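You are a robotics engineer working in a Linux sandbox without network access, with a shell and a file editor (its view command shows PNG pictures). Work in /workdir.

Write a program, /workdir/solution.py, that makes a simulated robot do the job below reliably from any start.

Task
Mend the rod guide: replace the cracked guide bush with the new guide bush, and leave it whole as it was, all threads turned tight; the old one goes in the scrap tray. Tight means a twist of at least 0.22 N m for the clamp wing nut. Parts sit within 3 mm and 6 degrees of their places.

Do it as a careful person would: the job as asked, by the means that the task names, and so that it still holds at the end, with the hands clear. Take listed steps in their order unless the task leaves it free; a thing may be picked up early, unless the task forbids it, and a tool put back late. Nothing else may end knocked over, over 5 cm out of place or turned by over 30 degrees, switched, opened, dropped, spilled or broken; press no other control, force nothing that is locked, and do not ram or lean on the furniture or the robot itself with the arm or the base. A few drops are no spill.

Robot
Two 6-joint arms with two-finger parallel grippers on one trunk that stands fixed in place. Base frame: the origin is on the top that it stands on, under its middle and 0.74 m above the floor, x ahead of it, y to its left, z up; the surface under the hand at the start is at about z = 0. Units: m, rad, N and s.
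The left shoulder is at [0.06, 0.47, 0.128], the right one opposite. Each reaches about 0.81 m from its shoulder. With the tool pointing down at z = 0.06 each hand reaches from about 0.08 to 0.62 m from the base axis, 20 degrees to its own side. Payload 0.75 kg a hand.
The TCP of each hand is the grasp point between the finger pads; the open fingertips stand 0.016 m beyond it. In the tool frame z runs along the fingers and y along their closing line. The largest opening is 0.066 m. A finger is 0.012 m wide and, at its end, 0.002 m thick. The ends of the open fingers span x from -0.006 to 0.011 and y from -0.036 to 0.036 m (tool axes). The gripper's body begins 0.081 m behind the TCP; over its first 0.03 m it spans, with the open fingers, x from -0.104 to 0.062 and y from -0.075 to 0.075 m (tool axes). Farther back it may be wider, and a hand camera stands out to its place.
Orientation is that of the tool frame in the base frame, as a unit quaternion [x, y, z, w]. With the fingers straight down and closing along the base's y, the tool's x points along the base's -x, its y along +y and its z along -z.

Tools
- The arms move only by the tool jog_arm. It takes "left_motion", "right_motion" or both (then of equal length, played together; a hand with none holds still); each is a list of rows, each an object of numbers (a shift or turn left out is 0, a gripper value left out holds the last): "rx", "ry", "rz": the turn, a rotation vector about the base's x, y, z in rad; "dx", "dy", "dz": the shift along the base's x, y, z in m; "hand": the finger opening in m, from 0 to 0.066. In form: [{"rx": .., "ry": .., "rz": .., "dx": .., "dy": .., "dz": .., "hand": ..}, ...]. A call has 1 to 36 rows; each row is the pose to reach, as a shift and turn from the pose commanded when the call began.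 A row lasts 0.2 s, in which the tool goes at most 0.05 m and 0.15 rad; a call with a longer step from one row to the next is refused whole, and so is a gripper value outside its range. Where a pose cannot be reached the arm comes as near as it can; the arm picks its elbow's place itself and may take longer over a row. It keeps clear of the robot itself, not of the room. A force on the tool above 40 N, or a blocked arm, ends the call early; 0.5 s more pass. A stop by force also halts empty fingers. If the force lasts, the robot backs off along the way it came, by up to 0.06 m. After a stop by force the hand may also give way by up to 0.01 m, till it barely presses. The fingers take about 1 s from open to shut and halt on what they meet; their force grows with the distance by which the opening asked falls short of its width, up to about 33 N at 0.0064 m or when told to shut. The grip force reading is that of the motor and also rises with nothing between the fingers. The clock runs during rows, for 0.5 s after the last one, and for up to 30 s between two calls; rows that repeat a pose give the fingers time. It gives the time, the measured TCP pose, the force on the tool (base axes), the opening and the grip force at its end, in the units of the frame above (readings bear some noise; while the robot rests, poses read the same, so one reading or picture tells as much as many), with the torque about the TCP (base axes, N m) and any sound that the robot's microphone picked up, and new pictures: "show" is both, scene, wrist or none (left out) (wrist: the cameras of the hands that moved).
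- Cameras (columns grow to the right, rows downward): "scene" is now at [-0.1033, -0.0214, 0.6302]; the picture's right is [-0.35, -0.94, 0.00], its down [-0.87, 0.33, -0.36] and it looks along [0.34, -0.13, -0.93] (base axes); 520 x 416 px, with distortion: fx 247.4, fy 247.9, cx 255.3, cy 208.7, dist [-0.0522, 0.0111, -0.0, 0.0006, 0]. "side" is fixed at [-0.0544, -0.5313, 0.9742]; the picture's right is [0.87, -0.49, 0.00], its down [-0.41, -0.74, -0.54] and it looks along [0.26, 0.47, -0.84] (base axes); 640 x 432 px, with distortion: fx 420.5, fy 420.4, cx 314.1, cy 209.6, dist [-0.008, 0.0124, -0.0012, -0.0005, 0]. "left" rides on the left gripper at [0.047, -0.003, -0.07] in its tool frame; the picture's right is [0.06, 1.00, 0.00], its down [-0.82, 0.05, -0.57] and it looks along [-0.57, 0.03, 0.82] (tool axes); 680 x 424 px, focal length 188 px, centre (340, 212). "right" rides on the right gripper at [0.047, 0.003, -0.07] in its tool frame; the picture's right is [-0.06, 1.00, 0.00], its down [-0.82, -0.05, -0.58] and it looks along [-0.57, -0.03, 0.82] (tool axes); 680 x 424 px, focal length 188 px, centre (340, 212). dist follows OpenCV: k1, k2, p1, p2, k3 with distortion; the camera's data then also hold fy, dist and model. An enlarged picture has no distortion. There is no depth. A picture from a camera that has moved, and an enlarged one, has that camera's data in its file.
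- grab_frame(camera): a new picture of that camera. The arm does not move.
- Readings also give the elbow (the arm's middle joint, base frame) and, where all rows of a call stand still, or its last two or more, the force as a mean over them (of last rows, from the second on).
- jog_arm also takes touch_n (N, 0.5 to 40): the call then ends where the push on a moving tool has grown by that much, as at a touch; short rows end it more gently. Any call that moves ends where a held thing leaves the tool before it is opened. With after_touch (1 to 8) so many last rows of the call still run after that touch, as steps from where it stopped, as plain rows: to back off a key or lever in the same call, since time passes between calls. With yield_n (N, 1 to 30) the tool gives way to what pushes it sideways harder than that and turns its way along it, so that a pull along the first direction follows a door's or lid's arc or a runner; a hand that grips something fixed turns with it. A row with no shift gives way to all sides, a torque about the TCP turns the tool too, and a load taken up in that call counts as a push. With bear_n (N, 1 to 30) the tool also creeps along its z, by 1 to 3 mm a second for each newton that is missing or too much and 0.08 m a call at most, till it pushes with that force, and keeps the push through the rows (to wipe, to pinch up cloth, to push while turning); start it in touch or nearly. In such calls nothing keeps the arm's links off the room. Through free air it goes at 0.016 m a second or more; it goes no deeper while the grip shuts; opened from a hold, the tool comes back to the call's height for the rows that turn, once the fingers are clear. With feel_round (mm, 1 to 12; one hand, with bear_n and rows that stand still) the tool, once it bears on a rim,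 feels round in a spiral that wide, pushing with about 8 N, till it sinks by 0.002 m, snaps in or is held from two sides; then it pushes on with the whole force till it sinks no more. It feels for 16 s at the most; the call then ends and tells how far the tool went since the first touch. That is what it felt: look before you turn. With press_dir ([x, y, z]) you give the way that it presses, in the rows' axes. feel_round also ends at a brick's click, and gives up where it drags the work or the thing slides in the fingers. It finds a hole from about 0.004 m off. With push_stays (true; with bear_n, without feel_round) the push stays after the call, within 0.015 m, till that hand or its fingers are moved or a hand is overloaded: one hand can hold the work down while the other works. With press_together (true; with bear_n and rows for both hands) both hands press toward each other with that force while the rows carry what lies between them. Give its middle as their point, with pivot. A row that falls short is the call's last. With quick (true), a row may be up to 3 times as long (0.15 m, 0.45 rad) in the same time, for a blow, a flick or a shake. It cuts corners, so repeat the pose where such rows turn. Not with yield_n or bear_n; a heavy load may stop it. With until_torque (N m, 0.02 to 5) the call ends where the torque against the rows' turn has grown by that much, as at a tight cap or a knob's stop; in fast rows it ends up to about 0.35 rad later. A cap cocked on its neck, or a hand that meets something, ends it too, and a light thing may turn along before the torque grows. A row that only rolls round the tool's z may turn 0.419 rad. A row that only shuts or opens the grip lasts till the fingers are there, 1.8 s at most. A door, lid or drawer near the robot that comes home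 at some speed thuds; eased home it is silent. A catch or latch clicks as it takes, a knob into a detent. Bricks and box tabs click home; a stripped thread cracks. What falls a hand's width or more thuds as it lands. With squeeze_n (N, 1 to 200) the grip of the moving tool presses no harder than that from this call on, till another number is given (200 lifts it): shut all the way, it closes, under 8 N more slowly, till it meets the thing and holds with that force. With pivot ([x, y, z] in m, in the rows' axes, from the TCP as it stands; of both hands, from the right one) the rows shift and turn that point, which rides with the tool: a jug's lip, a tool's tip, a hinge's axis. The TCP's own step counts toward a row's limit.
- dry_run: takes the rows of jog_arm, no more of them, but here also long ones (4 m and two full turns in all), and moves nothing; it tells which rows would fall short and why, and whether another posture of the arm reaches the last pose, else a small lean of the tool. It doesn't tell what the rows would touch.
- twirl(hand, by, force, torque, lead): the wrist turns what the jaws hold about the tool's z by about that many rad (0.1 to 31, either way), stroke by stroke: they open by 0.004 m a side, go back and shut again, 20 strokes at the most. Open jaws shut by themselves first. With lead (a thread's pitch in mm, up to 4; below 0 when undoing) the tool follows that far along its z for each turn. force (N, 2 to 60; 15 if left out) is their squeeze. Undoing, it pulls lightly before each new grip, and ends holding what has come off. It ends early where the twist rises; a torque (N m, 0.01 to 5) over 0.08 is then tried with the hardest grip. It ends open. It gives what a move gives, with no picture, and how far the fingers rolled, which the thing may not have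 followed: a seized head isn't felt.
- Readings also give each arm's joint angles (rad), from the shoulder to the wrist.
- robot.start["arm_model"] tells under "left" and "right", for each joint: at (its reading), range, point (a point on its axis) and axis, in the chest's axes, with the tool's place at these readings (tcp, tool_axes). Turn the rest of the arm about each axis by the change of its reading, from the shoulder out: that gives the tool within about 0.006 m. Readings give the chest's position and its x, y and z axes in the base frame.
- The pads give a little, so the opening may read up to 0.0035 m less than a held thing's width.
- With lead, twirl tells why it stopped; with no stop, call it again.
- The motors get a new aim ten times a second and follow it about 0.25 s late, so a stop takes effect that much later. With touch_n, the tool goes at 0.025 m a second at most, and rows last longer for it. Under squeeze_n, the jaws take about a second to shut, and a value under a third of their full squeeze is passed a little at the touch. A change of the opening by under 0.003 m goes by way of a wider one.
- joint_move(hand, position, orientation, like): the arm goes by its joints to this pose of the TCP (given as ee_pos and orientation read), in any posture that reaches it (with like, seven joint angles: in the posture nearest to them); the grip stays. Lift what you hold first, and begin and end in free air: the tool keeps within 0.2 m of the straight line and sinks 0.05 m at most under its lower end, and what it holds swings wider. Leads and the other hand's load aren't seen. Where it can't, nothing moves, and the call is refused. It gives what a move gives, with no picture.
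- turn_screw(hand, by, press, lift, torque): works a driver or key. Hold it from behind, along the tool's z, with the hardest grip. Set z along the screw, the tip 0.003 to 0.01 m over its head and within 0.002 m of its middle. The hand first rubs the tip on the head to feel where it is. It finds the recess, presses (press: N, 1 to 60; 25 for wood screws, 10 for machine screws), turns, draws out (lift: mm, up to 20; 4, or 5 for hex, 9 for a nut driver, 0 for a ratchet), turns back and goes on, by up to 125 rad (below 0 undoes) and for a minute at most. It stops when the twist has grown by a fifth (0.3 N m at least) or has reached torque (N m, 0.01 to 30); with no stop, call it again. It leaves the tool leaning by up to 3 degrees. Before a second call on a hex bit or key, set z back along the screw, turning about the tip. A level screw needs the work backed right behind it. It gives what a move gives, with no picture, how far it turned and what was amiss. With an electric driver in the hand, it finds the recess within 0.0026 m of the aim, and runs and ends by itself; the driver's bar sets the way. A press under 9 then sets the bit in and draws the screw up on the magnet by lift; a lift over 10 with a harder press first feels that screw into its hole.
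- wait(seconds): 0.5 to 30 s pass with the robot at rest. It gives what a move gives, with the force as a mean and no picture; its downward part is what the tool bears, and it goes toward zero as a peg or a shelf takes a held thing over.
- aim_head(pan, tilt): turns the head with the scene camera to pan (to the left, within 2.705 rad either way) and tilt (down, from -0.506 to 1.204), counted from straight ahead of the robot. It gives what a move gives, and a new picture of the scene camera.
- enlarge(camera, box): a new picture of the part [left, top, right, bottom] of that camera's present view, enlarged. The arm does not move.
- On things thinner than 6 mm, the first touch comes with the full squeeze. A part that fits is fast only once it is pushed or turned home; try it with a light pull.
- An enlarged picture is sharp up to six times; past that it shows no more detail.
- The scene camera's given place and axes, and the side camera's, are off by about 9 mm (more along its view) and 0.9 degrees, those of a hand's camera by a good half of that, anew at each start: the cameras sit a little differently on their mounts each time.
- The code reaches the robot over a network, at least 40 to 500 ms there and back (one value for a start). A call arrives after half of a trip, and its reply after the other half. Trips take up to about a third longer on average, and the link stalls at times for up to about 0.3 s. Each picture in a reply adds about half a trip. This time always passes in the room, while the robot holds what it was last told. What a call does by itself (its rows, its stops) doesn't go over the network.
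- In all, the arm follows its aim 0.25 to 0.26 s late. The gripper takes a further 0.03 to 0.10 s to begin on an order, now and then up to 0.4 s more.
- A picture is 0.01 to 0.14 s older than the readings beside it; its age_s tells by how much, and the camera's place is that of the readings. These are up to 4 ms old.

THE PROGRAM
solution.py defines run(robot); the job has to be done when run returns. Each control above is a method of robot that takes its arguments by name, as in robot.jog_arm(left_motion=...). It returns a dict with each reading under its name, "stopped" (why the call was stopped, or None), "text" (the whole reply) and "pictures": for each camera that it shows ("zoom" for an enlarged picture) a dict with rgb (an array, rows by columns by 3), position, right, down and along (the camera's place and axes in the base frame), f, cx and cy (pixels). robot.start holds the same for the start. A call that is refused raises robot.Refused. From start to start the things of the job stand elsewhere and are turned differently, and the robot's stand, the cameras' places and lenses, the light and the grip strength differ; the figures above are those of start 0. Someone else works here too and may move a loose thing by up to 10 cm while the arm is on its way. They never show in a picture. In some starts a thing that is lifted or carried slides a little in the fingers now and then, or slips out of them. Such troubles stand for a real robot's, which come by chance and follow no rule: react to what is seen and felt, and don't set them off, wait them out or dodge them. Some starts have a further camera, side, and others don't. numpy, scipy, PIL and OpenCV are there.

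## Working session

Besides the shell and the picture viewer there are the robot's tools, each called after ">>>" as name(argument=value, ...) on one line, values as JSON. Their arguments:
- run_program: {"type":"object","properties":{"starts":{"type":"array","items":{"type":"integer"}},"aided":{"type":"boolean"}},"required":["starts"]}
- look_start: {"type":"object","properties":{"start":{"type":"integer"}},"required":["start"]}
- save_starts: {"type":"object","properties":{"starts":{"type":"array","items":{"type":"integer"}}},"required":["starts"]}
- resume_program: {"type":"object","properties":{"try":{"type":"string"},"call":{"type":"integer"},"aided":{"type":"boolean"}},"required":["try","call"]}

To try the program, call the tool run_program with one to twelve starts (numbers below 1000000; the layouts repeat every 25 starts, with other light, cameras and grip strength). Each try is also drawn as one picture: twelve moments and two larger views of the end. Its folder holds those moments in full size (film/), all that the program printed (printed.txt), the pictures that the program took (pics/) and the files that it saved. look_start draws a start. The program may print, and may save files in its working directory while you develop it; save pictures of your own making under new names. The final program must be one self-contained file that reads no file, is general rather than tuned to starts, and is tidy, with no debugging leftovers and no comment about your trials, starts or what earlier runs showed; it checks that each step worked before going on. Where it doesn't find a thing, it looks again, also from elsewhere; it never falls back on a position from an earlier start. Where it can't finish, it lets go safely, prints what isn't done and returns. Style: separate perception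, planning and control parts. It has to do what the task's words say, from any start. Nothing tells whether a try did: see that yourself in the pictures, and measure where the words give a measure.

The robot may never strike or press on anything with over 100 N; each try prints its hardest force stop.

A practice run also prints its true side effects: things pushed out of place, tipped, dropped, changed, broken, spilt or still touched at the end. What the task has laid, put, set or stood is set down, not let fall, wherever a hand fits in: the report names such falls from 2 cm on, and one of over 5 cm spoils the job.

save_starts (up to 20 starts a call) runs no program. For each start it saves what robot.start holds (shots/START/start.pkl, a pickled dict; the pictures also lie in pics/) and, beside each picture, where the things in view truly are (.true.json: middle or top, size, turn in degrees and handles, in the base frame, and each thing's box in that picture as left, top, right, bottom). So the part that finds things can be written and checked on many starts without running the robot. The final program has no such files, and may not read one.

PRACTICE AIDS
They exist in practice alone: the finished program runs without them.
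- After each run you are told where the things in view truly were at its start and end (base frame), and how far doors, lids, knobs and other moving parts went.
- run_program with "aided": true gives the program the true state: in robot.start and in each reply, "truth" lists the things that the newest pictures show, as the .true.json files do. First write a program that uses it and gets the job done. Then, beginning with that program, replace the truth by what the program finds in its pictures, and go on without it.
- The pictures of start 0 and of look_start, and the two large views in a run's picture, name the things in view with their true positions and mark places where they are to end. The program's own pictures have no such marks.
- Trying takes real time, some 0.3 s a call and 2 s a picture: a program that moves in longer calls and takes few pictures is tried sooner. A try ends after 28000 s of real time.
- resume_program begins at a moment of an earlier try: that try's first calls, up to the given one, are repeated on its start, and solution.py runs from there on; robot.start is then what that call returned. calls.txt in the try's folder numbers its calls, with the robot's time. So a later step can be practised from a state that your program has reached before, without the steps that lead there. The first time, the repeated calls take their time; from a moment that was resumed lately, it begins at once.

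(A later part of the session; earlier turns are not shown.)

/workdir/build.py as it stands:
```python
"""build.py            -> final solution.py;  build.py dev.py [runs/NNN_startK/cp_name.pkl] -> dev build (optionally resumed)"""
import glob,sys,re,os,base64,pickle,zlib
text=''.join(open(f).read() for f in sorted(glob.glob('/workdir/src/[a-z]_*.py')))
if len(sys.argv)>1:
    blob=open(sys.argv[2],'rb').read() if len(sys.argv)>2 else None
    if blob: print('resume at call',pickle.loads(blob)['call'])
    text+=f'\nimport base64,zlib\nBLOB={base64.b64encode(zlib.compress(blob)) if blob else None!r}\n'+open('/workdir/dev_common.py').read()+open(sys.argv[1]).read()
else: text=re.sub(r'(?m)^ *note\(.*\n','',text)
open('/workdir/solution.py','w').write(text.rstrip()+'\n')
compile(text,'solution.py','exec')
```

>>> run_program(starts=[24,98,93,87,95,200,203,205,207,209,211,221])

```text
start 24: the program ran to its end; ended at 2322 s after 1056 calls; force stops 0; side effects: none; picture: runs/031_start24/film.png
truly, at the start (base frame, m): rod guide middle [0.242, -0.035, 0.038], turned -54.0 degrees; new guide bush middle [0.066, 0.142, 0.027], turned 167.0 degrees; shift rod middle [0.251, -0.048, 0.042], turned -54.0 degrees; bush clamp middle [0.218, -0.002, 0.051], turned -54.0 degrees; clamp wing nut middle [0.184, -0.027, 0.071], turned -54.0 degrees; clamp wing nut middle [0.252, 0.023, 0.071], turned -54.0 degrees; cracked guide bush middle [0.218, -0.002, 0.042], turned -54.0 degrees; scrap tray top [0.097, -0.281, 0.004], turned -61.0 degrees; folded work t-shirt middle [0.387, -0.594, 0.029], turned -89.0 degrees; folded work t-shirt middle [0.404, -0.589, 0.009], turned -91.0 degrees; rod guide leaflet middle [0.506, -0.12, 0.133], turned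 -80.0 degrees; first cream parts board middle [0.166, 0.236, 0.013], turned -92.0 degrees; scrap tray middle [0.097, -0.281, 0.015], turned -61.0 degrees
truly, at the end (base frame, m): rod guide middle [0.242, -0.035, 0.038], turned -54.0 degrees; new guide bush middle [0.218, -0.002, 0.042], turned 126.0 degrees; shift rod middle [0.251, -0.048, 0.042], turned -54.0 degrees; bush clamp middle [0.218, -0.002, 0.051], turned 126.0 degrees; clamp wing nut middle [0.184, -0.027, 0.071], turned -2.0 degrees; clamp wing nut middle [0.252, 0.023, 0.071], turned -124.0 degrees; cracked guide bush middle [0.09, -0.278, 0.021], turned 29.0 degrees; scrap tray top [0.097, -0.281, 0.004], turned -61.0 degrees; first cream parts board middle [0.166, 0.236, 0.013], turned -92.0 degrees; scrap tray middle [0.097, -0.281, 0.015], turned -61.0 degrees; blue work t-shirt middle [0.404, 0.557, 0.048], its own corners (two of the hem, then the upper outer ends) [[0.42, 0.581, 0.071], [0.314, 0.531, 0.005], [0.39, 0.574, 0.005], [0.468, 0.439, 0.005]], the middle of its top edge [0.419, 0.511, 0.01], 13% lying open; wash basket middle [0.398, 0.55, 0.02], turned -90.0 degrees; folded work t-shirt middle [0.387, -0.594, 0.029], turned -89.0 degrees; folded work t-shirt middle [0.404, -0.589, 0.009], turned -91.0 degrees; rod guide leaflet middle [0.506, -0.12, 0.133], turned -80.0 degrees
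The rod guide has its new bush, both wing nuts are tight, and the cracked bush is in the tray.

start 98: the program ran to its end; ended at 1076 s after 454 calls; force stops 0; side effects: none; picture: runs/031_start98/film.png
truly, at the start (base frame, m): rod guide middle [0.288, -0.03, 0.038], turned -84.0 degrees; new guide bush middle [0.124, 0.035, 0.017], turned -167.0 degrees; shift rod middle [0.29, -0.046, 0.042], turned -84.0 degrees; bush clamp middle [0.284, 0.01, 0.051], turned -84.0 degrees; clamp wing nut middle [0.242, 0.005, 0.071], turned -84.0 degrees; clamp wing nut middle [0.326, 0.015, 0.071], turned -84.0 degrees; cracked guide bush middle [0.284, 0.01, 0.042], turned -84.0 degrees; scrap tray top [0.065, -0.172, 0.004], turned -97.0 degrees; rod guide leaflet middle [0.515, 0.068, 0.133], turned -93.0 degrees; first cream parts board middle [0.228, 0.257, 0.013], turned -74.0 degrees; scrap tray middle [0.065, -0.172, 0.015], turned -97.0 degrees
truly, at the end (base frame, m): rod guide middle [0.288, -0.03, 0.038], turned -84.0 degrees; new guide bush middle [0.284, 0.01, 0.042], turned 96.0 degrees; shift rod middle [0.29, -0.047, 0.042], turned -84.0 degrees; bush clamp middle [0.284, 0.011, 0.051], turned -84.0 degrees; clamp wing nut middle [0.242, 0.005, 0.071], turned -156.0 degrees; clamp wing nut middle [0.326, 0.015, 0.071], turned 81.0 degrees; cracked guide bush middle [0.065, -0.173, 0.021], turned -7.0 degrees; scrap tray top [0.065, -0.172, 0.004], turned -97.0 degrees; first cream parts board middle [0.228, 0.257, 0.013], turned -74.0 degrees; scrap tray middle [0.065, -0.172, 0.015], turned -97.0 degrees; folded work t-shirt middle [0.387, -0.544, 0.029], turned -89.0 degrees; folded work t-shirt middle [0.404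, -0.539, 0.009], turned -91.0 degrees; blue work t-shirt middle [0.404, 0.607, 0.048], its own corners (two of the hem, then the upper outer ends) [[0.42, 0.631, 0.071], [0.314, 0.581, 0.005], [0.39, 0.624, 0.005], [0.468, 0.49, 0.005]], the middle of its top edge [0.419, 0.562, 0.01], 13% lying open; wash basket middle [0.398, 0.6, 0.02], turned -90.0 degrees; rod guide leaflet middle [0.515, 0.068, 0.133], turned -93.0 degrees
The rod guide has its new bush, both wing nuts are tight, and the cracked bush is in the tray.

start 93: the program ran to its end; ended at 937 s after 490 calls; force stops 0; side effects: none; picture: runs/031_start93/film.png
truly, at the start (base frame, m): rod guide middle [0.176, 0.038, 0.038], turned -78.0 degrees; new guide bush middle [0.034, 0.175, 0.027], turned 7.0 degrees; shift rod middle [0.179, 0.021, 0.042], turned -78.0 degrees; bush clamp middle [0.167, 0.077, 0.051], turned -78.0 degrees; clamp wing nut middle [0.126, 0.068, 0.071], turned -78.0 degrees; clamp wing nut middle [0.208, 0.085, 0.071], turned -78.0 degrees; cracked guide bush middle [0.167, 0.077, 0.042], turned -78.0 degrees; scrap tray top [0.102, -0.257, 0.004], turned -95.0 degrees; rod guide leaflet middle [0.493, 0.106, 0.133], turned -91.0 degrees; scrap tray middle [0.102, -0.257, 0.015], turned -95.0 degrees; first cream parts board middle [0.13, 0.285, 0.013], turned -90.0 degrees; folded work t-shirt middle [0.387, -0.544, 0.029], turned -89.0 degrees
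truly, at the end (base frame, m): rod guide middle [0.175, 0.037, 0.038], turned -78.0 degrees; new guide bush middle [0.167, 0.077, 0.042], turned 102.0 degrees; shift rod middle [0.179, 0.02, 0.042], turned -78.0 degrees; bush clamp middle [0.167, 0.077, 0.051], turned -78.0 degrees; clamp wing nut middle [0.126, 0.068, 0.071], turned 76.0 degrees; clamp wing nut middle [0.208, 0.085, 0.071], turned 74.0 degrees; cracked guide bush middle [0.096, -0.247, 0.021], turned -5.0 degrees; scrap tray top [0.102, -0.256, 0.004], turned -95.0 degrees; first cream parts board middle [0.13, 0.285, 0.013], turned -90.0 degrees; scrap tray middle [0.102, -0.256, 0.015], turned -95.0 degrees; folded work t-shirt middle [0.387, -0.544, 0.029], turned -89.0 degrees; folded work t-shirt middle [0.404, -0.539, 0.009], turned -91.0 degrees; rod guide leaflet middle [0.493, 0.106, 0.133], turned -91.0 degrees; blue work t-shirt middle [0.404, 0.607, 0.048], its own corners (two of the hem, then the upper outer ends) [[0.42, 0.631, 0.071], [0.314, 0.581, 0.005], [0.39, 0.624, 0.005], [0.468, 0.489, 0.005]], the middle of its top edge [0.419, 0.561, 0.01], 13% lying open; wash basket middle [0.398, 0.6, 0.02], turned -90.0 degrees
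The rod guide has its new bush, both wing nuts are tight, and the cracked bush is in the tray.

start 87: the program ran to its end; ended at 998 s after 467 calls; force stops 0; side effects: none; picture: runs/031_start87/film.png
truly, at the start (base frame, m): rod guide middle [0.261, -0.017, 0.038], turned -54.0 degrees; new guide bush middle [0.154, 0.24, 0.027], turned 176.0 degrees; shift rod middle [0.27, -0.031, 0.042], turned -54.0 degrees; bush clamp middle [0.237, 0.015, 0.051], turned -54.0 degrees; clamp wing nut middle [0.203, -0.01, 0.071], turned -54.0 degrees; clamp wing nut middle [0.271, 0.04, 0.071], turned -54.0 degrees; cracked guide bush middle [0.237, 0.015, 0.042], turned -54.0 degrees; scrap tray top [0.056, -0.247, 0.004], turned -95.0 degrees; rod guide leaflet middle [0.535, -0.018, 0.133], turned -103.0 degrees; first cream parts board middle [0.21, 0.263, 0.013], turned -99.0 degrees; scrap tray middle [0.056, -0.247, 0.015], turned -95.0 degrees; folded work t-shirt middle [0.387, -0.544, 0.029], turned -89.0 degrees; folded work t-shirt middle [0.404, -0.539, 0.009], turned -91.0 degrees
truly, at the end (base frame, m): rod guide middle [0.261, -0.017, 0.038], turned -54.0 degrees; new guide bush middle [0.237, 0.015, 0.042], turned 126.0 degrees; shift rod middle [0.27, -0.031, 0.042], turned -54.0 degrees; bush clamp middle [0.237, 0.015, 0.051], turned -54.0 degrees; clamp wing nut middle [0.203, -0.01, 0.071], turned -142.0 degrees; clamp wing nut middle [0.271, 0.04, 0.071], turned 58.0 degrees; cracked guide bush middle [0.057, -0.251, 0.021], turned -5.0 degrees; scrap tray top [0.056, -0.247, 0.004], turned -95.0 degrees; first cream parts board middle [0.21, 0.263, 0.013], turned -99.0 degrees; scrap tray middle [0.056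, -0.247, 0.015], turned -95.0 degrees; folded work t-shirt middle [0.387, -0.544, 0.029], turned -89.0 degrees; folded work t-shirt middle [0.404, -0.539, 0.009], turned -91.0 degrees; blue work t-shirt middle [0.404, 0.607, 0.048], its own corners (two of the hem, then the upper outer ends) [[0.42, 0.631, 0.071], [0.314, 0.581, 0.005], [0.39, 0.624, 0.005], [0.468, 0.489, 0.005]], the middle of its top edge [0.419, 0.561, 0.01], 13% lying open; wash basket middle [0.398, 0.6, 0.02], turned -90.0 degrees
The rod guide has its new bush, both wing nuts are tight, and the cracked bush is in the tray.

start 95: the program ran to its end; ended at 962 s after 491 calls; force stops 0; side effects: none; picture: runs/031_start95/film.png
truly, at the start (base frame, m): rod guide middle [0.258, -0.011, 0.038], turned -92.0 degrees; new guide bush middle [0.127, 0.016, 0.017], turned -87.0 degrees; shift rod middle [0.257, -0.027, 0.042], turned -92.0 degrees; bush clamp middle [0.259, 0.029, 0.051], turned -92.0 degrees; clamp wing nut middle [0.217, 0.03, 0.071], turned -92.0 degrees; clamp wing nut middle [0.301, 0.028, 0.071], turned -92.0 degrees; cracked guide bush middle [0.259, 0.029, 0.042], turned -92.0 degrees; scrap tray top [0.114, -0.28, 0.004], turned -54.0 degrees; rod guide leaflet middle [0.513, 0.005, 0.133], turned -96.0 degrees; folded work t-shirt middle [0.387, -0.594, 0.029], turned -89.0 degrees; folded work t-shirt middle [0.404, -0.589, 0.009], turned -91.0 degrees; first cream parts board middle [0.097, 0.241, 0.013], turned -88.0 degrees; scrap tray middle [0.114, -0.28, 0.015], turned -54.0 degrees
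truly, at the end (base frame, m): rod guide middle [0.257, -0.011, 0.038], turned -92.0 degrees; new guide bush middle [0.259, 0.029, 0.042], turned -91.0 degrees; shift rod middle [0.257, -0.027, 0.042], turned -91.0 degrees; bush clamp middle [0.259, 0.029, 0.051], turned -92.0 degrees; clamp wing nut middle [0.217, 0.03, 0.071], turned 66.0 degrees; clamp wing nut middle [0.301, 0.028, 0.071], turned 8.0 degrees; cracked guide bush middle [0.119, -0.285, 0.021], turned -54.0 degrees; scrap tray top [0.114, -0.28, 0.004], turned -54.0 degrees; scrap tray middle [0.114, -0.28, 0.015], turned -54.0 degrees; first cream parts board middle [0.097, 0.241, 0.013], turned -88.0 degrees; blue work t-shirt middle [0.404, 0.557, 0.048], its own corners (two of the hem, then the upper outer ends) [[0.42, 0.581, 0.071], [0.314, 0.531, 0.005], [0.39, 0.574, 0.005], [0.468, 0.439, 0.005]], the middle of its top edge [0.419, 0.511, 0.01], 13% lying open; wash basket middle [0.398, 0.55, 0.02], turned -90.0 degrees; folded work t-shirt middle [0.387, -0.594, 0.029], turned -89.0 degrees; folded work t-shirt middle [0.404, -0.589, 0.009], turned -91.0 degrees
The rod guide has its new bush, both wing nuts are tight, and the cracked bush is in the tray.

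start 200: the program ran to its end; ended at 930 s after 463 calls; force stops 0; side effects: none; picture: runs/031_start200/film.png
truly, at the start (base frame, m): rod guide middle [0.198, -0.034, 0.038], turned -55.0 degrees; new guide bush middle [0.216, 0.152, 0.027], turned 9.0 degrees; shift rod middle [0.208, -0.048, 0.042], turned -55.0 degrees; bush clamp middle [0.176, -0.001, 0.051], turned -55.0 degrees; clamp wing nut middle [0.141, -0.026, 0.071], turned -55.0 degrees; clamp wing nut middle [0.21, 0.023, 0.071], turned -55.0 degrees; cracked guide bush middle [0.176, -0.001, 0.042], turned -55.0 degrees; scrap tray top [0.11, -0.29, 0.004], turned -127.0 degrees; folded work t-shirt middle [0.387, -0.594, 0.029], turned -89.0 degrees; folded work t-shirt middle [0.404, -0.589, 0.009], turned -91.0 degrees; rod guide leaflet middle [0.492, -0.126, 0.133], turned -77.0 degrees; first cream parts board middle [0.131, 0.247, 0.013], turned -91.0 degrees; scrap tray middle [0.11, -0.29, 0.015], turned -127.0 degrees
truly, at the end (base frame, m): rod guide middle [0.198, -0.034, 0.038], turned -55.0 degrees; new guide bush middle [0.176, -0.002, 0.042], turned -55.0 degrees; shift rod middle [0.208, -0.048, 0.042], turned -55.0 degrees; bush clamp middle [0.176, -0.002, 0.051], turned -55.0 degrees; clamp wing nut middle [0.141, -0.026, 0.071], turned -144.0 degrees; clamp wing nut middle [0.21, 0.023, 0.071], turned -126.0 degrees; cracked guide bush middle [0.114, -0.287, 0.021], turned -37.0 degrees; scrap tray top [0.11, -0.29, 0.004], turned -127.0 degrees; scrap tray middle [0.11, -0.29, 0.015], turned -127.0 degrees; first cream parts board middle [0.131, 0.247, 0.013], turned -91.0 degrees; blue work t-shirt middle [0.404, 0.557, 0.048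], its own corners (two of the hem, then the upper outer ends) [[0.42, 0.581, 0.071], [0.314, 0.531, 0.005], [0.39, 0.574, 0.005], [0.468, 0.439, 0.005]], the middle of its top edge [0.419, 0.511, 0.01], 13% lying open; folded work t-shirt middle [0.387, -0.594, 0.029], turned -89.0 degrees; wash basket middle [0.398, 0.55, 0.02], turned -90.0 degrees; folded work t-shirt middle [0.404, -0.589, 0.009], turned -91.0 degrees; rod guide leaflet middle [0.492, -0.126, 0.133], turned -77.0 degrees
The rod guide has its new bush, both wing nuts are tight, and the cracked bush is in the tray.

start 203: the program ran to its end; ended at 874 s after 478 calls; force stops 0; side effects: none; picture: runs/031_start203/film.png
truly, at the start (base frame, m): rod guide middle [0.235, -0.029, 0.038], turned -104.0 degrees; new guide bush middle [0.224, 0.143, 0.027], turned 4.0 degrees; shift rod middle [0.231, -0.045, 0.042], turned -104.0 degrees; bush clamp middle [0.244, 0.01, 0.051], turned -104.0 degrees; clamp wing nut middle [0.204, 0.02, 0.071], turned -104.0 degrees; clamp wing nut middle [0.285, 0.0, 0.071], turned -104.0 degrees; cracked guide bush middle [0.244, 0.01, 0.042], turned -104.0 degrees; scrap tray top [0.06, -0.289, 0.004], turned -108.0 degrees; folded work t-shirt middle [0.387, -0.594, 0.029], turned -89.0 degrees; folded work t-shirt middle [0.404, -0.589, 0.009], turned -91.0 degrees; rod guide leaflet middle [0.502, -0.104, 0.133], turned -93.0 degrees; first cream parts board middle [0.226, 0.238, 0.013], turned -81.0 degrees; scrap tray middle [0.06, -0.289, 0.015], turned -108.0 degrees
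truly, at the end (base frame, m): rod guide middle [0.235, -0.029, 0.038], turned -103.0 degrees; new guide bush middle [0.244, 0.01, 0.042], turned 77.0 degrees; shift rod middle [0.231, -0.046, 0.042], turned -103.0 degrees; bush clamp middle [0.244, 0.01, 0.051], turned -103.0 degrees; clamp wing nut middle [0.203, 0.02, 0.071], turned 51.0 degrees; clamp wing nut middle [0.285, 0.0, 0.071], turned 34.0 degrees; cracked guide bush middle [0.06, -0.29, 0.021], turned -19.0 degrees; scrap tray top [0.06, -0.289, 0.004], turned -108.0 degrees; first cream parts board middle [0.226, 0.238, 0.013], turned -81.0 degrees; scrap tray middle [0.06, -0.289, 0.015], turned -108.0 degrees; blue work t-shirt middle [0.404, 0.557, 0.048], its own corners (two of the hem, then the upper outer ends) [[0.42, 0.581, 0.071], [0.314, 0.531, 0.005], [0.39, 0.574, 0.005], [0.468, 0.439, 0.005]], the middle of its top edge [0.419, 0.511, 0.01], 13% lying open; wash basket middle [0.398, 0.55, 0.02], turned -90.0 degrees; folded work t-shirt middle [0.387, -0.594, 0.029], turned -89.0 degrees; folded work t-shirt middle [0.404, -0.589, 0.009], turned -91.0 degrees; rod guide leaflet middle [0.502, -0.104, 0.133], turned -93.0 degrees
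The rod guide has its new bush, both wing nuts are tight, and the cracked bush is in the tray.

start 205: the program ran to its end; ended at 925 s after 469 calls; force stops 0; side effects: none; picture: runs/031_start205/film.png
truly, at the start (base frame, m): rod guide middle [0.301, -0.084, 0.038], turned -88.0 degrees; new guide bush middle [0.23, 0.082, 0.017], turned 34.0 degrees; shift rod middle [0.302, -0.101, 0.042], turned -88.0 degrees; bush clamp middle [0.3, -0.044, 0.051], turned -88.0 degrees; clamp wing nut middle [0.258, -0.046, 0.071], turned -88.0 degrees; clamp wing nut middle [0.342, -0.043, 0.071], turned -88.0 degrees; cracked guide bush middle [0.3, -0.044, 0.042], turned -88.0 degrees; scrap tray top [0.121, -0.147, 0.004], turned -117.0 degrees; rod guide leaflet middle [0.494, -0.028, 0.133], turned -89.0 degrees; folded work t-shirt middle [0.387, -0.544, 0.029], turned -89.0 degrees; folded work t-shirt middle [0.404, -0.539, 0.009], turned -91.0 degrees; scrap tray middle [0.121, -0.147, 0.015], turned -117.0 degrees; first cream parts board middle [0.095, 0.283, 0.013], turned -92.0 degrees
truly, at the end (base frame, m): rod guide middle [0.301, -0.084, 0.038], turned -88.0 degrees; new guide bush middle [0.3, -0.044, 0.042], turned -88.0 degrees; shift rod middle [0.302, -0.102, 0.042], turned -88.0 degrees; bush clamp middle [0.3, -0.044, 0.051], turned -88.0 degrees; clamp wing nut middle [0.258, -0.046, 0.071], turned 7.0 degrees; clamp wing nut middle [0.342, -0.043, 0.071], turned 138.0 degrees; cracked guide bush middle [0.12, -0.146, 0.021], turned -26.0 degrees; scrap tray top [0.121, -0.147, 0.004], turned -117.0 degrees; first cream parts board middle [0.095, 0.283, 0.013], turned -92.0 degrees; scrap tray middle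 [0.121, -0.147, 0.015], turned -117.0 degrees; folded work t-shirt middle [0.387, -0.544, 0.029], turned -89.0 degrees; folded work t-shirt middle [0.404, -0.539, 0.009], turned -91.0 degrees; blue work t-shirt middle [0.404, 0.607, 0.048], its own corners (two of the hem, then the upper outer ends) [[0.42, 0.631, 0.071], [0.314, 0.581, 0.005], [0.39, 0.624, 0.005], [0.468, 0.489, 0.005]], the middle of its top edge [0.419, 0.561, 0.01], 13% lying open; wash basket middle [0.398, 0.6, 0.02], turned -90.0 degrees; rod guide leaflet middle [0.494, -0.028, 0.133], turned -89.0 degrees
The rod guide has its new bush, both wing nuts are tight, and the cracked bush is in the tray.

start 207: the program ran to its end; ended at 954 s after 498 calls; force stops 0; side effects: none; picture: runs/031_start207/film.png
truly, at the start (base frame, m): rod guide middle [0.262, -0.039, 0.038], turned -88.0 degrees; new guide bush middle [0.15, -0.028, 0.017], turned -28.0 degrees; shift rod middle [0.262, -0.055, 0.042], turned -88.0 degrees; bush clamp middle [0.261, 0.001, 0.051], turned -88.0 degrees; clamp wing nut middle [0.219, 0.0, 0.071], turned -88.0 degrees; clamp wing nut middle [0.303, 0.003, 0.071], turned -88.0 degrees; cracked guide bush middle [0.261, 0.001, 0.042], turned -88.0 degrees; scrap tray top [0.065, -0.215, 0.004], turned -123.0 degrees; rod guide leaflet middle [0.479, -0.132, 0.133], turned -89.0 degrees; first cream parts board middle [0.181, 0.23, 0.013], turned -77.0 degrees; scrap tray middle [0.065, -0.215, 0.015], turned -123.0 degrees; folded work t-shirt middle [0.387, -0.594, 0.029], turned -89.0 degrees; folded work t-shirt middle [0.404, -0.589, 0.009], turned -91.0 degrees
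truly, at the end (base frame, m): rod guide middle [0.262, -0.039, 0.038], turned -88.0 degrees; new guide bush middle [0.26, 0.001, 0.042], turned -88.0 degrees; shift rod middle [0.262, -0.057, 0.042], turned -88.0 degrees; bush clamp middle [0.261, 0.002, 0.051], turned -88.0 degrees; clamp wing nut middle [0.219, 0.0, 0.071], turned 5.0 degrees; clamp wing nut middle [0.302, 0.003, 0.071], turned 20.0 degrees; cracked guide bush middle [0.07, -0.217, 0.021], turned -33.0 degrees; scrap tray top [0.065, -0.215, 0.004], turned -123.0 degrees; first cream parts board middle [0.181, 0.23, 0.013], turned -77.0 degrees; scrap tray middle [0.065, -0.215, 0.015], turned -123.0 degrees; blue work t-shirt middle [0.404, 0.557, 0.048], its own corners (two of the hem, then the upper outer ends) [[0.42, 0.581, 0.071], [0.314, 0.531, 0.005], [0.39, 0.574, 0.005], [0.468, 0.44, 0.005]], the middle of its top edge [0.419, 0.512, 0.01], 13% lying open; wash basket middle [0.398, 0.55, 0.02], turned -90.0 degrees; rod guide leaflet middle [0.479, -0.132, 0.133], turned -89.0 degrees; folded work t-shirt middle [0.387, -0.594, 0.029], turned -89.0 degrees; folded work t-shirt middle [0.404, -0.589, 0.009], turned -91.0 degrees
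The rod guide has its new bush, both wing nuts are tight, and the cracked bush is in the tray.

start 209: the program ran to its end; ended at 1761 s after 951 calls; force stops 0; side effects: none; picture: runs/031_start209/film.png
truly, at the start (base frame, m): rod guide middle [0.197, -0.01, 0.038], turned -134.0 degrees; new guide bush middle [0.227, 0.206, 0.027], turned 28.0 degrees; shift rod middle [0.185, -0.022, 0.042], turned -134.0 degrees; bush clamp middle [0.225, 0.019, 0.051], turned -134.0 degrees; clamp wing nut middle [0.195, 0.048, 0.071], turned -134.0 degrees; clamp wing nut middle [0.255, -0.01, 0.071], turned -134.0 degrees; cracked guide bush middle [0.225, 0.019, 0.042], turned -134.0 degrees; scrap tray top [0.086, -0.23, 0.004], turned -93.0 degrees; rod guide leaflet middle [0.467, 0.096, 0.133], turned -94.0 degrees; first cream parts board middle [0.191, 0.274, 0.013], turned -87.0 degrees; scrap tray middle [0.086, -0.23, 0.015], turned -93.0 degrees; folded work t-shirt middle [0.387, -0.544, 0.029], turned -89.0 degrees; folded work t-shirt middle [0.404, -0.539, 0.009], turned -91.0 degrees
truly, at the end (base frame, m): 
Stopped, because the clamp does not go in. Not done: put the clamp on; screw the first wing nut tight; screw the second wing nut tight; stand clear.

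start 211: the program ran to its end; ended at 946 s after 461 calls; force stops 0; side effects: none; picture: runs/031_start211/film.png
truly, at the start (base frame, m): rod guide middle [0.201, -0.129, 0.038], turned -79.0 degrees; new guide bush middle [0.28, 0.041, 0.017], turned -85.0 degrees; shift rod middle [0.204, -0.146, 0.042], turned -79.0 degrees; bush clamp middle [0.194, -0.09, 0.051], turned -79.0 degrees; clamp wing nut middle [0.153, -0.098, 0.071], turned -79.0 degrees; clamp wing nut middle [0.235, -0.082, 0.071], turned -79.0 degrees; cracked guide bush middle [0.194, -0.09, 0.042], turned -79.0 degrees; scrap tray top [0.218, -0.356, 0.004], turned -101.0 degrees; blue work t-shirt middle [0.404, 0.507, 0.048], its own corners (two of the hem, then the upper outer ends) [[0.42, 0.531, 0.071], [0.314, 0.481, 0.005], [0.39, 0.524, 0.005], [0.468, 0.389, 0.005]], the middle of its top edge [0.419, 0.461, 0.01], 13% lying open; wash basket middle [0.398, 0.5, 0.02], turned -90.0 degrees; folded work t-shirt middle [0.387, -0.644, 0.029], turned -89.0 degrees; folded work t-shirt middle [0.404, -0.639, 0.009], turned -91.0 degrees; scrap tray middle [0.218, -0.356, 0.015], turned -101.0 degrees; first cream parts board middle [0.156, 0.206, 0.013], turned -89.0 degrees
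truly, at the end (base frame, m): rod guide middle [0.201, -0.129, 0.038], turned -79.0 degrees; new guide bush middle [0.194, -0.089, 0.042], turned -79.0 degrees; shift rod middle [0.205, -0.146, 0.042], turned -79.0 degrees; bush clamp middle [0.194, -0.089, 0.051], turned -79.0 degrees; clamp wing nut middle [0.153, -0.098, 0.071], turned 14.0 degrees; clamp wing nut middle [0.235, -0.082, 0.071], turned -151.0 degrees; cracked guide bush middle [0.224, -0.356, 0.021], turned -12.0 degrees; scrap tray top [0.218, -0.355, 0.004], turned -101.0 degrees; scrap tray middle [0.218, -0.355, 0.015], turned -101.0 degrees; first cream parts board middle [0.156, 0.206, 0.013], turned -89.0 degrees; blue work t-shirt middle [0.404, 0.507, 0.048], its own corners (two of the hem, then the upper outer ends) [[0.42, 0.531, 0.071], [0.314, 0.481, 0.005], [0.39, 0.524, 0.005], [0.468, 0.389, 0.005]], the middle of its top edge [0.419, 0.461, 0.01], 13% lying open; wash basket middle [0.398, 0.5, 0.02], turned -90.0 degrees; folded work t-shirt middle [0.387, -0.644, 0.029], turned -89.0 degrees; folded work t-shirt middle [0.404, -0.639, 0.009], turned -91.0 degrees; rod guide leaflet middle [0.511, -0.037, 0.133], turned -89.0 degrees
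The rod guide has its new bush, both wing nuts are tight, and the cracked bush is in the tray.

start 221: the program ran to its end; ended at 1036 s after 493 calls; force stops 0; side effects: none; picture: runs/031_start221/film.png
truly, at the start (base frame, m): rod guide middle [0.233, -0.043, 0.038], turned -145.0 degrees; new guide bush middle [-0.046, 0.092, 0.017], turned 112.0 degrees; shift rod middle [0.22, -0.053, 0.042], turned -145.0 degrees; bush clamp middle [0.266, -0.02, 0.051], turned -145.0 degrees; clamp wing nut middle [0.241, 0.014, 0.071], turned -145.0 degrees; clamp wing nut middle [0.29, -0.054, 0.071], turned -145.0 degrees; cracked guide bush middle [0.266, -0.02, 0.042], turned -145.0 degrees; scrap tray top [0.151, -0.315, 0.004], turned -115.0 degrees; folded work t-shirt middle [0.387, -0.594, 0.029], turned -89.0 degrees; folded work t-shirt middle [0.404, -0.589, 0.009], turned -91.0 degrees; rod guide leaflet middle [0.507, 0.045, 0.133], turned -93.0 degrees; first cream parts board middle [0.138, 0.245, 0.013], turned -90.0 degrees; scrap tray middle [0.151, -0.315, 0.015], turned -115.0 degrees
truly, at the end (base frame, m): rod guide middle [0.233, -0.043, 0.038], turned -145.0 degrees; new guide bush middle [0.266, -0.02, 0.042], turned 35.0 degrees; shift rod middle [0.219, -0.053, 0.042], turned -145.0 degrees; bush clamp middle [0.266, -0.02, 0.051], turned -145.0 degrees; clamp wing nut middle [0.241, 0.014, 0.071], turned 54.0 degrees; clamp wing nut middle [0.29, -0.054, 0.071], turned 35.0 degrees; cracked guide bush middle [0.15, -0.312, 0.021], turned 155.0 degrees; scrap tray top [0.151, -0.315, 0.004], turned -115.0 degrees; scrap tray middle [0.151, -0.315, 0.015], turned -115.0 degrees; first cream parts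 board middle [0.138, 0.245, 0.013], turned -90.0 degrees; blue work t-shirt middle [0.404, 0.557, 0.048], its own corners (two of the hem, then the upper outer ends) [[0.42, 0.581, 0.071], [0.314, 0.531, 0.005], [0.39, 0.574, 0.005], [0.468, 0.439, 0.005]], the middle of its top edge [0.419, 0.511, 0.01], 13% lying open; wash basket middle [0.398, 0.55, 0.02], turned -90.0 degrees; folded work t-shirt middle [0.387, -0.594, 0.029], turned -89.0 degrees; folded work t-shirt middle [0.404, -0.589, 0.009], turned -91.0 degrees; rod guide leaflet middle [0.507, 0.045, 0.133], turned -93.0 degrees
The rod guide has its new bush, both wing nuts are tight, and the cracked bush is in the tray.
```

View /workdir/runs/031_start209/film.png

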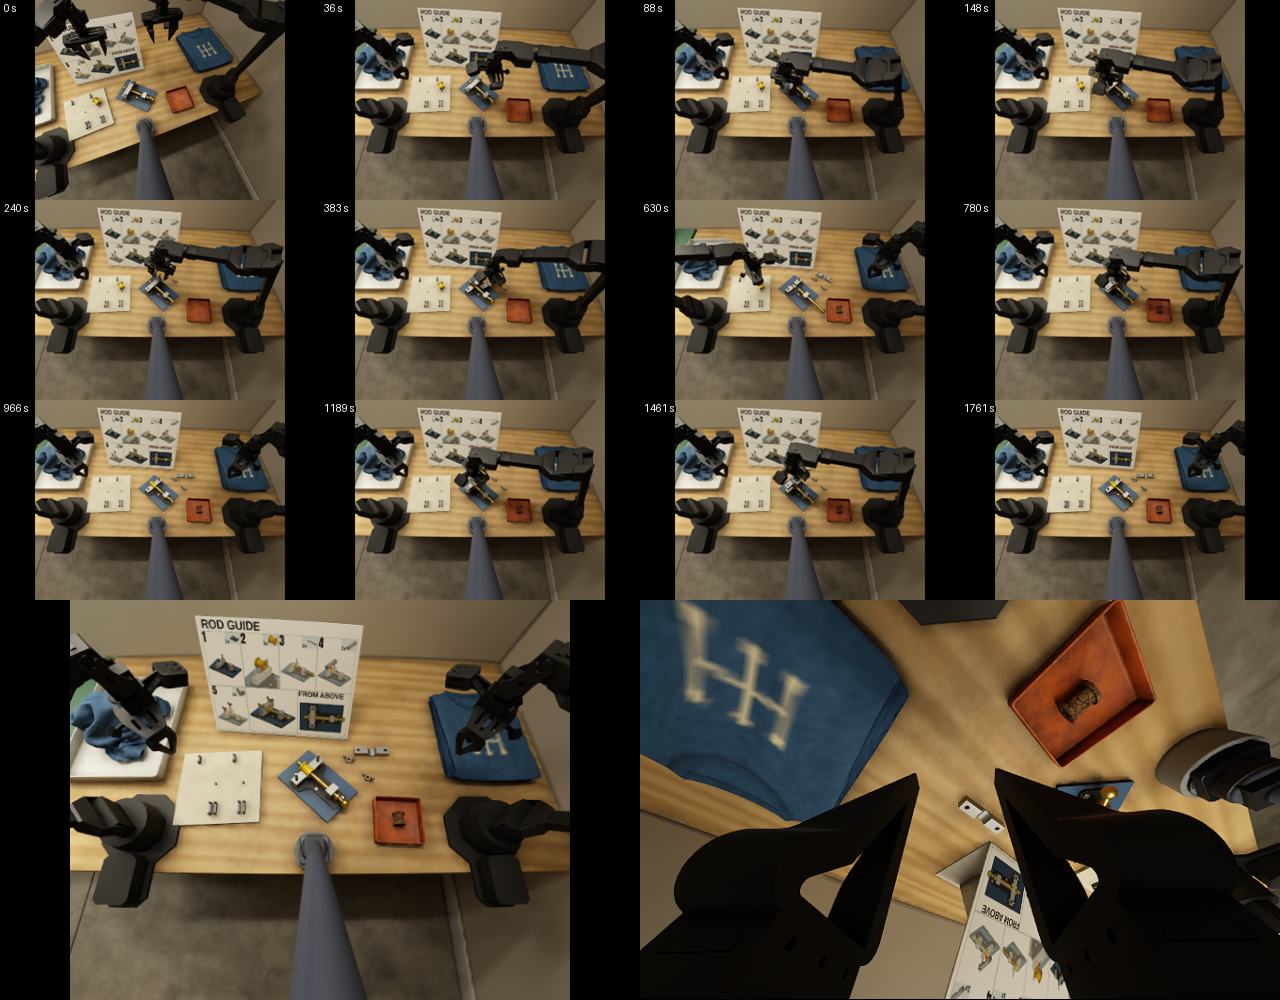

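View /workdir/runs/031_start24/film.png

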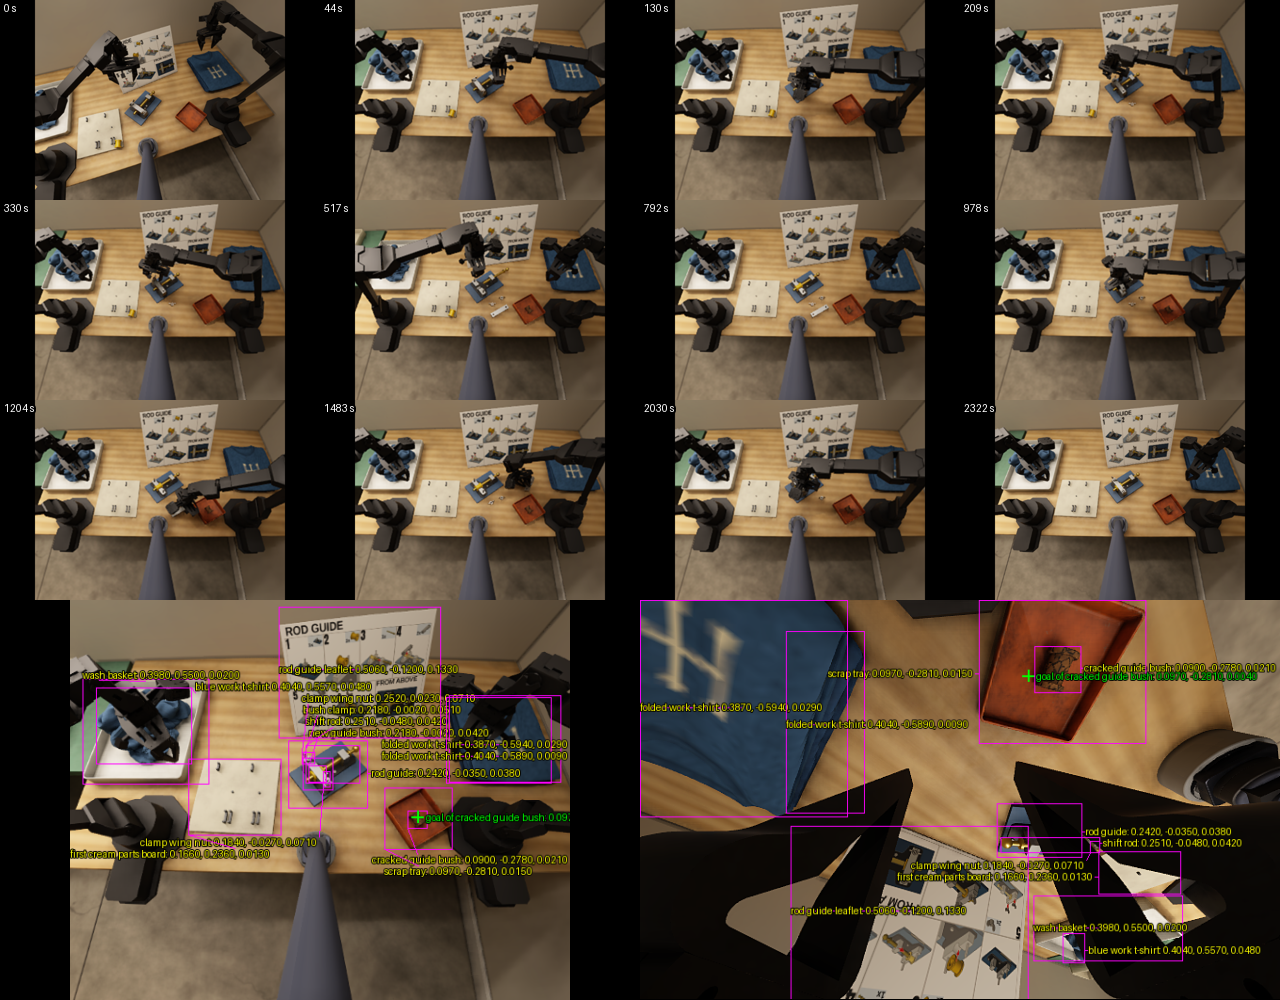

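```bash
cd /workdir; ls runs/031_start209 runs/031_start209/pics | head -30; ls runs/031_start209/pics | wc -l; sed -n 1,5p runs/031_start209/calls.txt | cut -c1-200; tail -5 runs/031_start209/calls.txt | cut -c1-200
```

```text
runs/031_start209:
calls.txt
film
film.png
pics
printed.txt
solution.py

runs/031_start209/pics:
000_left.json
000_left.png
000_right.json
000_right.png
000_scene.json
000_scene.png
000_side.json
000_side.png
002_left.json
002_left.png
004_left.json
004_left.png
005_left.json
005_left.png
006_zoom.json
006_zoom.png
009_right.json
009_right.png
010_right.json
010_right.png
011_right.json
718
1 3.6 s jog_arm
2 5.2 s jog_arm
3 6.9 s jog_arm
4 8.7 s jog_arm
5 8.9 s enlarge
947 1753.7 s jog_arm
948 1754.8 s jog_arm
949 1759.1 s jog_arm
950 1760.1 s jog_arm
951 1761.1 s jog_arm
```

```bash
cd /workdir && cat tmp/v1.py; cat mont.py; awk '$2>700 && $2<1000' runs/031_start209/calls.txt | awk '{printf "%s:%s:%s ",$1,$2,substr($4,1,3)}'; echo; ls runs/031_start209/pics | grep png | tr '\n' ' ' | cut -c1-3500
```

```text
import sys,glob,cv2,numpy as np
from ds import sheet
ims=[];L=[]
for a in sys.argv[2:]:
    run,call=a.split(':'); fs=sorted(glob.glob(f'runs/{run.replace("_","_start")}/f*.jpg'),key=lambda f:(int(f.split('/f')[-1].split('_')[0]),int(f.split('_')[-1][:-4])))
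    f=[f for f in fs if int(f.split('/f')[-1].split('_')[0])<=int(call)][-1]; ims.append(cv2.imread(f)[...,::-1].copy()); L.append(run+' '+f.split('/')[-1])
c=int(sys.argv[1]); sheet(ims,'tmp/m.png',c,min(1,2.2/c),L)
import sys
from PIL import Image, ImageDraw
def mont(out, files, cols=2, scale=1.0):
    ims=[Image.open(f).convert('RGB') for f in files]
    ims=[im.resize((int(im.width*scale),int(im.height*scale)),Image.LANCZOS) for im in ims]
    w=max(i.width for i in ims); h=max(i.height for i in ims)
    rows=(len(ims)+cols-1)//cols
    W=Image.new('RGB',(w*cols,h*rows))
    for k,im in enumerate(ims):
        ImageDraw.Draw(im).text((3,3),files[k].split('/')[-1],fill=(255,255,0))
        W.paste(im,((k%cols)*w,(k//cols)*h))
    W.save(out)
if __name__=='__main__':
    mont(sys.argv[1],sys.argv[4:],int(sys.argv[2]),float(sys.argv[3]))
325:701.2:jog 326:701.3:enl 327:703.6:jog 328:703.7:gra 329:703.9:enl 330:705.8:jog 331:707.6:jog 332:709.5:jog 333:709.5:enl 334:715.7:jog 335:715.9:enl 336:718.4:jog 337:718.6:enl 338:720.8:jog 339:722.0:jog 340:723.2:jog 341:724.4:jog 342:726.2:jog 343:728.0:jog 344:730.1:jog 345:731.9:jog 346:733.7:jog 347:735.5:jog 348:737.3:jog 349:738.3:jog 350:741.1:jog 351:741.2:enl 352:743.8:jog 353:744.0:enl 354:746.1:jog 355:748.0:jog 356:749.8:jog 357:751.6:jog 358:753.6:jog 359:755.4:jog 360:757.2:jog 361:759.4:jog 362:760.4:jog 363:763.2:jog 364:763.4:enl 365:765.4:jog 366:765.6:enl 367:767.3:jog 368:769.0:jog 369:770.2:jog 370:771.4:jog 371:772.6:jog 372:773.8:jog 373:775.0:jog 374:776.8:jog 375:778.6:jog 376:780.4:jog 377:782.2:jog 378:784.0:jog 379:785.8:jog 380:786.8:jog 381:789.6:jog 382:789.8:enl 383:791.8:jog 384:792.0:enl 385:794.1:jog 386:795.3:jog 387:796.9:jog 388:798.7:jog 389:800.7:jog 390:801.7:jog 391:803.7:jog 392:809.9:jog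 393:810.1:enl 394:812.5:jog 395:814.3:jog 396:816.1:jog 397:818.1:jog 398:819.1:jog 399:820.3:jog 400:822.5:jog 401:822.6:enl 402:824.2:jog 403:825.2:jog 404:829.0:jog 405:832.6:jog 406:837.5:jog 407:837.6:enl 408:840.1:jog 409:840.2:gra 410:840.4:enl 411:842.5:jog 412:843.7:jog 413:845.1:jog 414:846.9:jog 415:848.6:jog 416:848.7:enl 417:854.9:jog 418:855.0:enl 419:857.5:jog 420:857.7:enl 421:860.0:jog 422:861.8:jog 423:863.6:jog 424:865.4:jog 425:867.2:jog 426:869.0:jog 427:870.8:jog 428:872.8:jog 429:873.8:jog 430:876.8:jog 431:877.0:enl 432:879.4:jog 433:879.6:enl 434:881.2:jog 435:882.4:jog 436:884.2:jog 437:885.6:jog 438:887.4:jog 439:889.2:jog 440:891.0:jog 441:892.8:jog 442:894.6:jog 443:895.6:jog 444:898.6:jog 445:898.8:enl 446:900.8:jog 447:901.0:enl 448:902.6:jog 449:903.8:jog 450:905.6:jog 451:907.0:jog 452:908.4:jog 453:910.2:jog 454:912.0:jog 455:913.8:jog 456:915.6:jog 457:916.6:jog 458:919.4:jog 459:919.5:enl 460:921.7:jog 461:921.8:enl 462:924.1:jog 463:925.9:jog 464:927.7:jog 465:929.5:jog 466:931.3:jog 467:933.1:jog 468:934.9:jog 469:936.9:jog 470:938.0:jog 471:941.0:jog 472:946.2:jog 473:946.4:enl 474:948.6:jog 475:950.4:jog 476:952.2:jog 477:954.0:jog 478:955.0:jog 479:956.4:jog 480:958.6:jog 481:958.8:enl 482:960.3:jog 483:961.3:jog 484:965.7:jog 485:969.4:jog 486:975.1:jog 487:975.3:enl 488:977.8:jog 489:977.9:gra 490:978.1:enl 491:979.3:jog 492:980.7:jog 493:982.5:jog 494:984.3:jog 495:984.4:enl 496:989.8:jog 497:989.9:enl 498:992.5:jog 499:992.7:enl 500:994.4:jog 501:996.2:jog 502:998.0:jog 503:999.8:jog 
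000_left.png 000_right.png 000_scene.png 000_side.png 002_left.png 004_left.png 005_left.png 006_zoom.png 009_right.png 010_right.png 011_right.png 013_zoom.png 014_scene.png 015_zoom.png 016_scene.png 017_zoom.png 018_scene.png 019_zoom.png 020_zoom.png 021_right.png 023_right.png 025_right.png 026_zoom.png 027_right.png 031_right.png 033_zoom.png 044_right.png 045_zoom.png 055_right.png 057_zoom.png 066_right.png 068_zoom.png 084_zoom.png 085_right.png 086_zoom.png 094_right.png 096_zoom.png 097_right.png 098_zoom.png 099_right.png 1001_right.png 1002_right.png 1003_zoom.png 1010_right.png 1011_zoom.png 103_right.png 104_zoom.png 112_right.png 113_zoom.png 122_right.png 124_zoom.png 132_right.png 133_zoom.png 148_zoom.png 149_right.png 151_zoom.png 158_right.png 159_zoom.png 160_right.png 162_zoom.png 164_right.png 165_zoom.png 179_zoom.png 180_right.png 186_right.png 187_right.png 188_zoom.png 189_right.png 190_zoom.png 191_right.png 193_zoom.png 201_right.png 202_zoom.png 209_zoom.png 211_right.png 212_zoom.png 222_right.png 223_zoom.png 224_right.png 226_zoom.png 227_right.png 228_zoom.png 235_right.png 236_zoom.png 243_zoom.png 245_right.png 246_zoom.png 256_right.png 257_zoom.png 258_right.png 260_zoom.png 261_right.png 262_zoom.png 264_right.png 265_zoom.png 270_zoom.png 271_right.png 272_zoom.png 280_right.png 281_zoom.png 282_right.png 283_zoom.png 285_right.png 286_zoom.png 288_right.png 289_right.png 290_right.png 291_right.png 292_right.png 295_right.png 296_zoom.png 297_right.png 298_zoom.png 300_right.png 301_zoom.png 312_zoom.png 313_right.png 315_right.png 316_zoom.png 323_right.png 324_zoom.png 326_left.png 327_left.png 328_left.png 330_zoom.png 331_left.png 332_zoom.png 334_left.png 335_zoom.png 340_zoom.png 341_left.png 342_zoom.png 343_left.png 344_zoom.png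 352_left.png 353_zoom.png 356_right.png 357_zoom.png 359_right.png 360_zoom.png 362_right.png 363_right.png 364_right.png 365_right.png 366_right.png 367_right.png 368_right.png 370_right.png 371_zoom.png 372_right.png 373_zoom.png 376_right.png 377_zoom.png 381_zoom.png 382_right.png 383_zoom.png 384_right.png 385_zoom.png 398_right.png 400_zoom.png 401_right.png 402_zoom.png 412_right.png 413_zoom.png 414_right.png 415_zoom.png 431_right.png 432_zoom.png 433_right.png 434_zoom.png 441_right.png 442_right.png 443_zoom.png 450_right.png 452_zoom.png 456_right.png 457_right.png 458_zoom.png 460_right.png 461_zoom.png 467_zoom.png 468_right.png 469_zoom.png 470_right.png 471_zoom.png 482_right.png 483_zoom.png 484_right.png 485_zoom.png 496_right.png 497_zoom.png 498_right.png 499_zoom.png 511_right.png 512_zoom.png 513_right.png 514_zoom.png 524_right.png 525_right.png 526_zoom.png 533_right.png 534_zoom.png 539_right.png 540_right.png 541_zoom.png 543_right.png 544_zoom.png 549_zoom.png 550_right.png 551_zoom.png 552_right.png 553_zoom.png 562_right.png 563_zoom.png 564_right.png 565_zoom.png 575_right.png 576_zoom.png 577_right.png 578_zoom.png 588_right.png 589_zoom.png 590_right.png 591_zoom.png 602_right.png 604_right.png 605_zoom.png 612_right.png 613_zoom.png 617_right.png 618_right.png 619_zoom.png 621_right.png 622_zoom.png 628_zoom.png 629_right.png 630_zoom.png 631_right.png 632_zoom.png 642_right.png 643_zoom.png 644_right.png 645_zoom.png 661_right.png 662_zoom.png 663_right.png 664_zoom.png 676_right.png 677_zoom.png 678_right.png 679_zoom.png 689_right.png 690_right.png 691_zoom.png 698_right.png 699_zoom.png 703_right.png 704_right.png 705_zoom.png
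```

```bash
cd /workdir/runs/031_start209/pics && python3 /workdir/mont.py /workdir/tmp/m.png 3 0.62 376_right.png 377_zoom.png 381_zoom.png 382_right.png 383_zoom.png 384_right.png 385_zoom.png 398_right.png 400_zoom.png 401_right.png 402_zoom.png 413_zoom.png && cd /workdir && python3 build.py dev1.py
```

```text
(no output)
```

View /workdir/tmp/m.png

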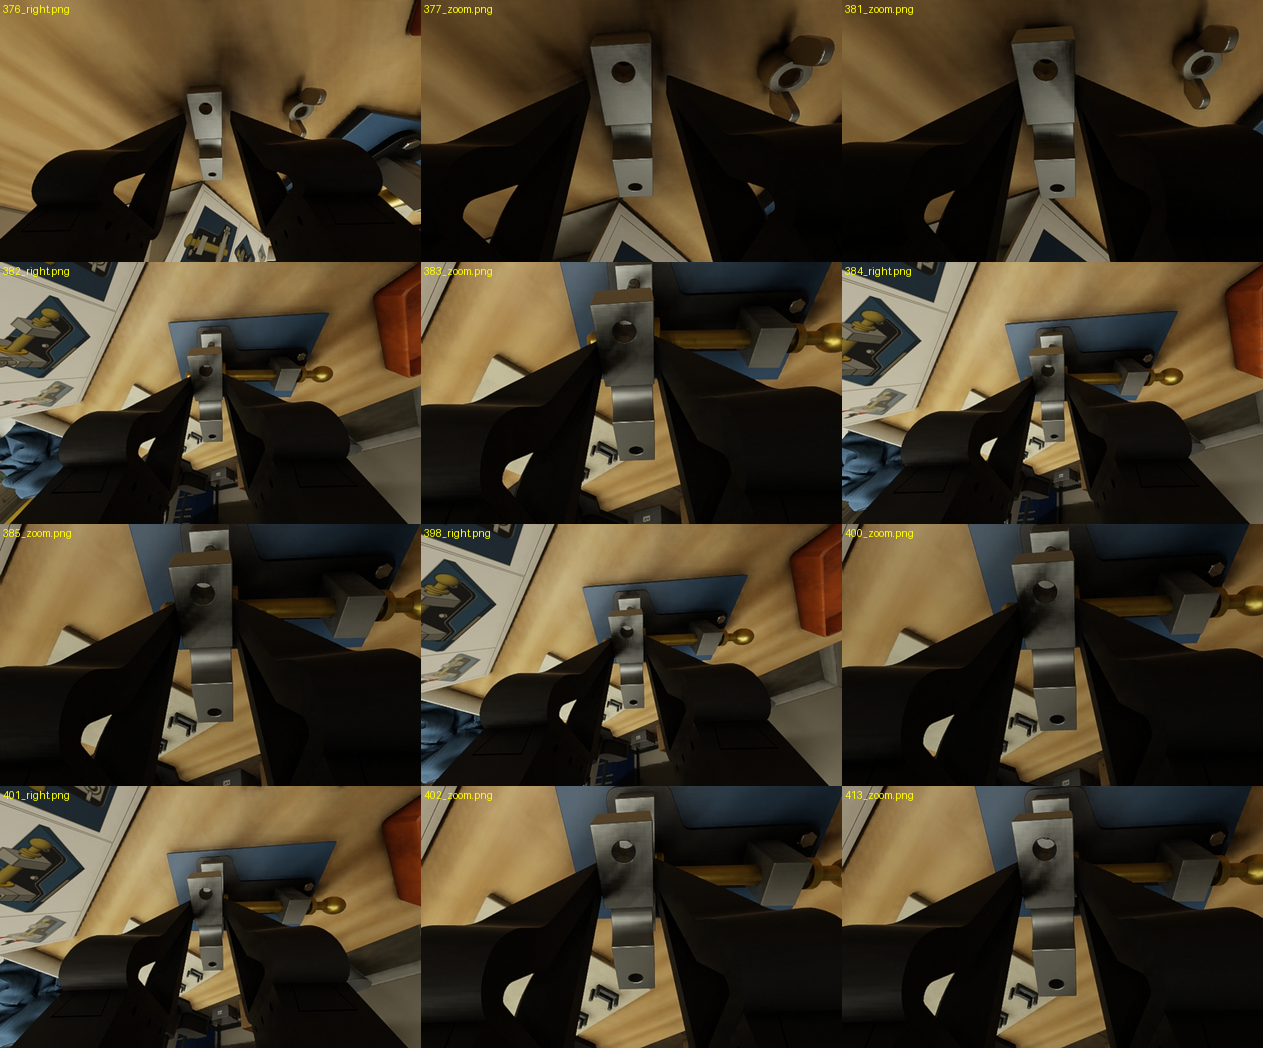

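```bash
cd /workdir/runs/031_start209/pics && python3 /workdir/mont.py /workdir/tmp/m.png 4 0.47 179_zoom.png 180_right.png 186_right.png 187_right.png 188_zoom.png 189_right.png 190_zoom.png 191_right.png 193_zoom.png 201_right.png 202_zoom.png 209_zoom.png 211_right.png 212_zoom.png 222_right.png 223_zoom.png 224_right.png 226_zoom.png 227_right.png 228_zoom.png 235_right.png 236_zoom.png 243_zoom.png 245_right.png 246_zoom.png 256_right.png 257_zoom.png 258_right.png 260_zoom.png 261_right.png 262_zoom.png 264_right.png
```

```text
(no output)
```

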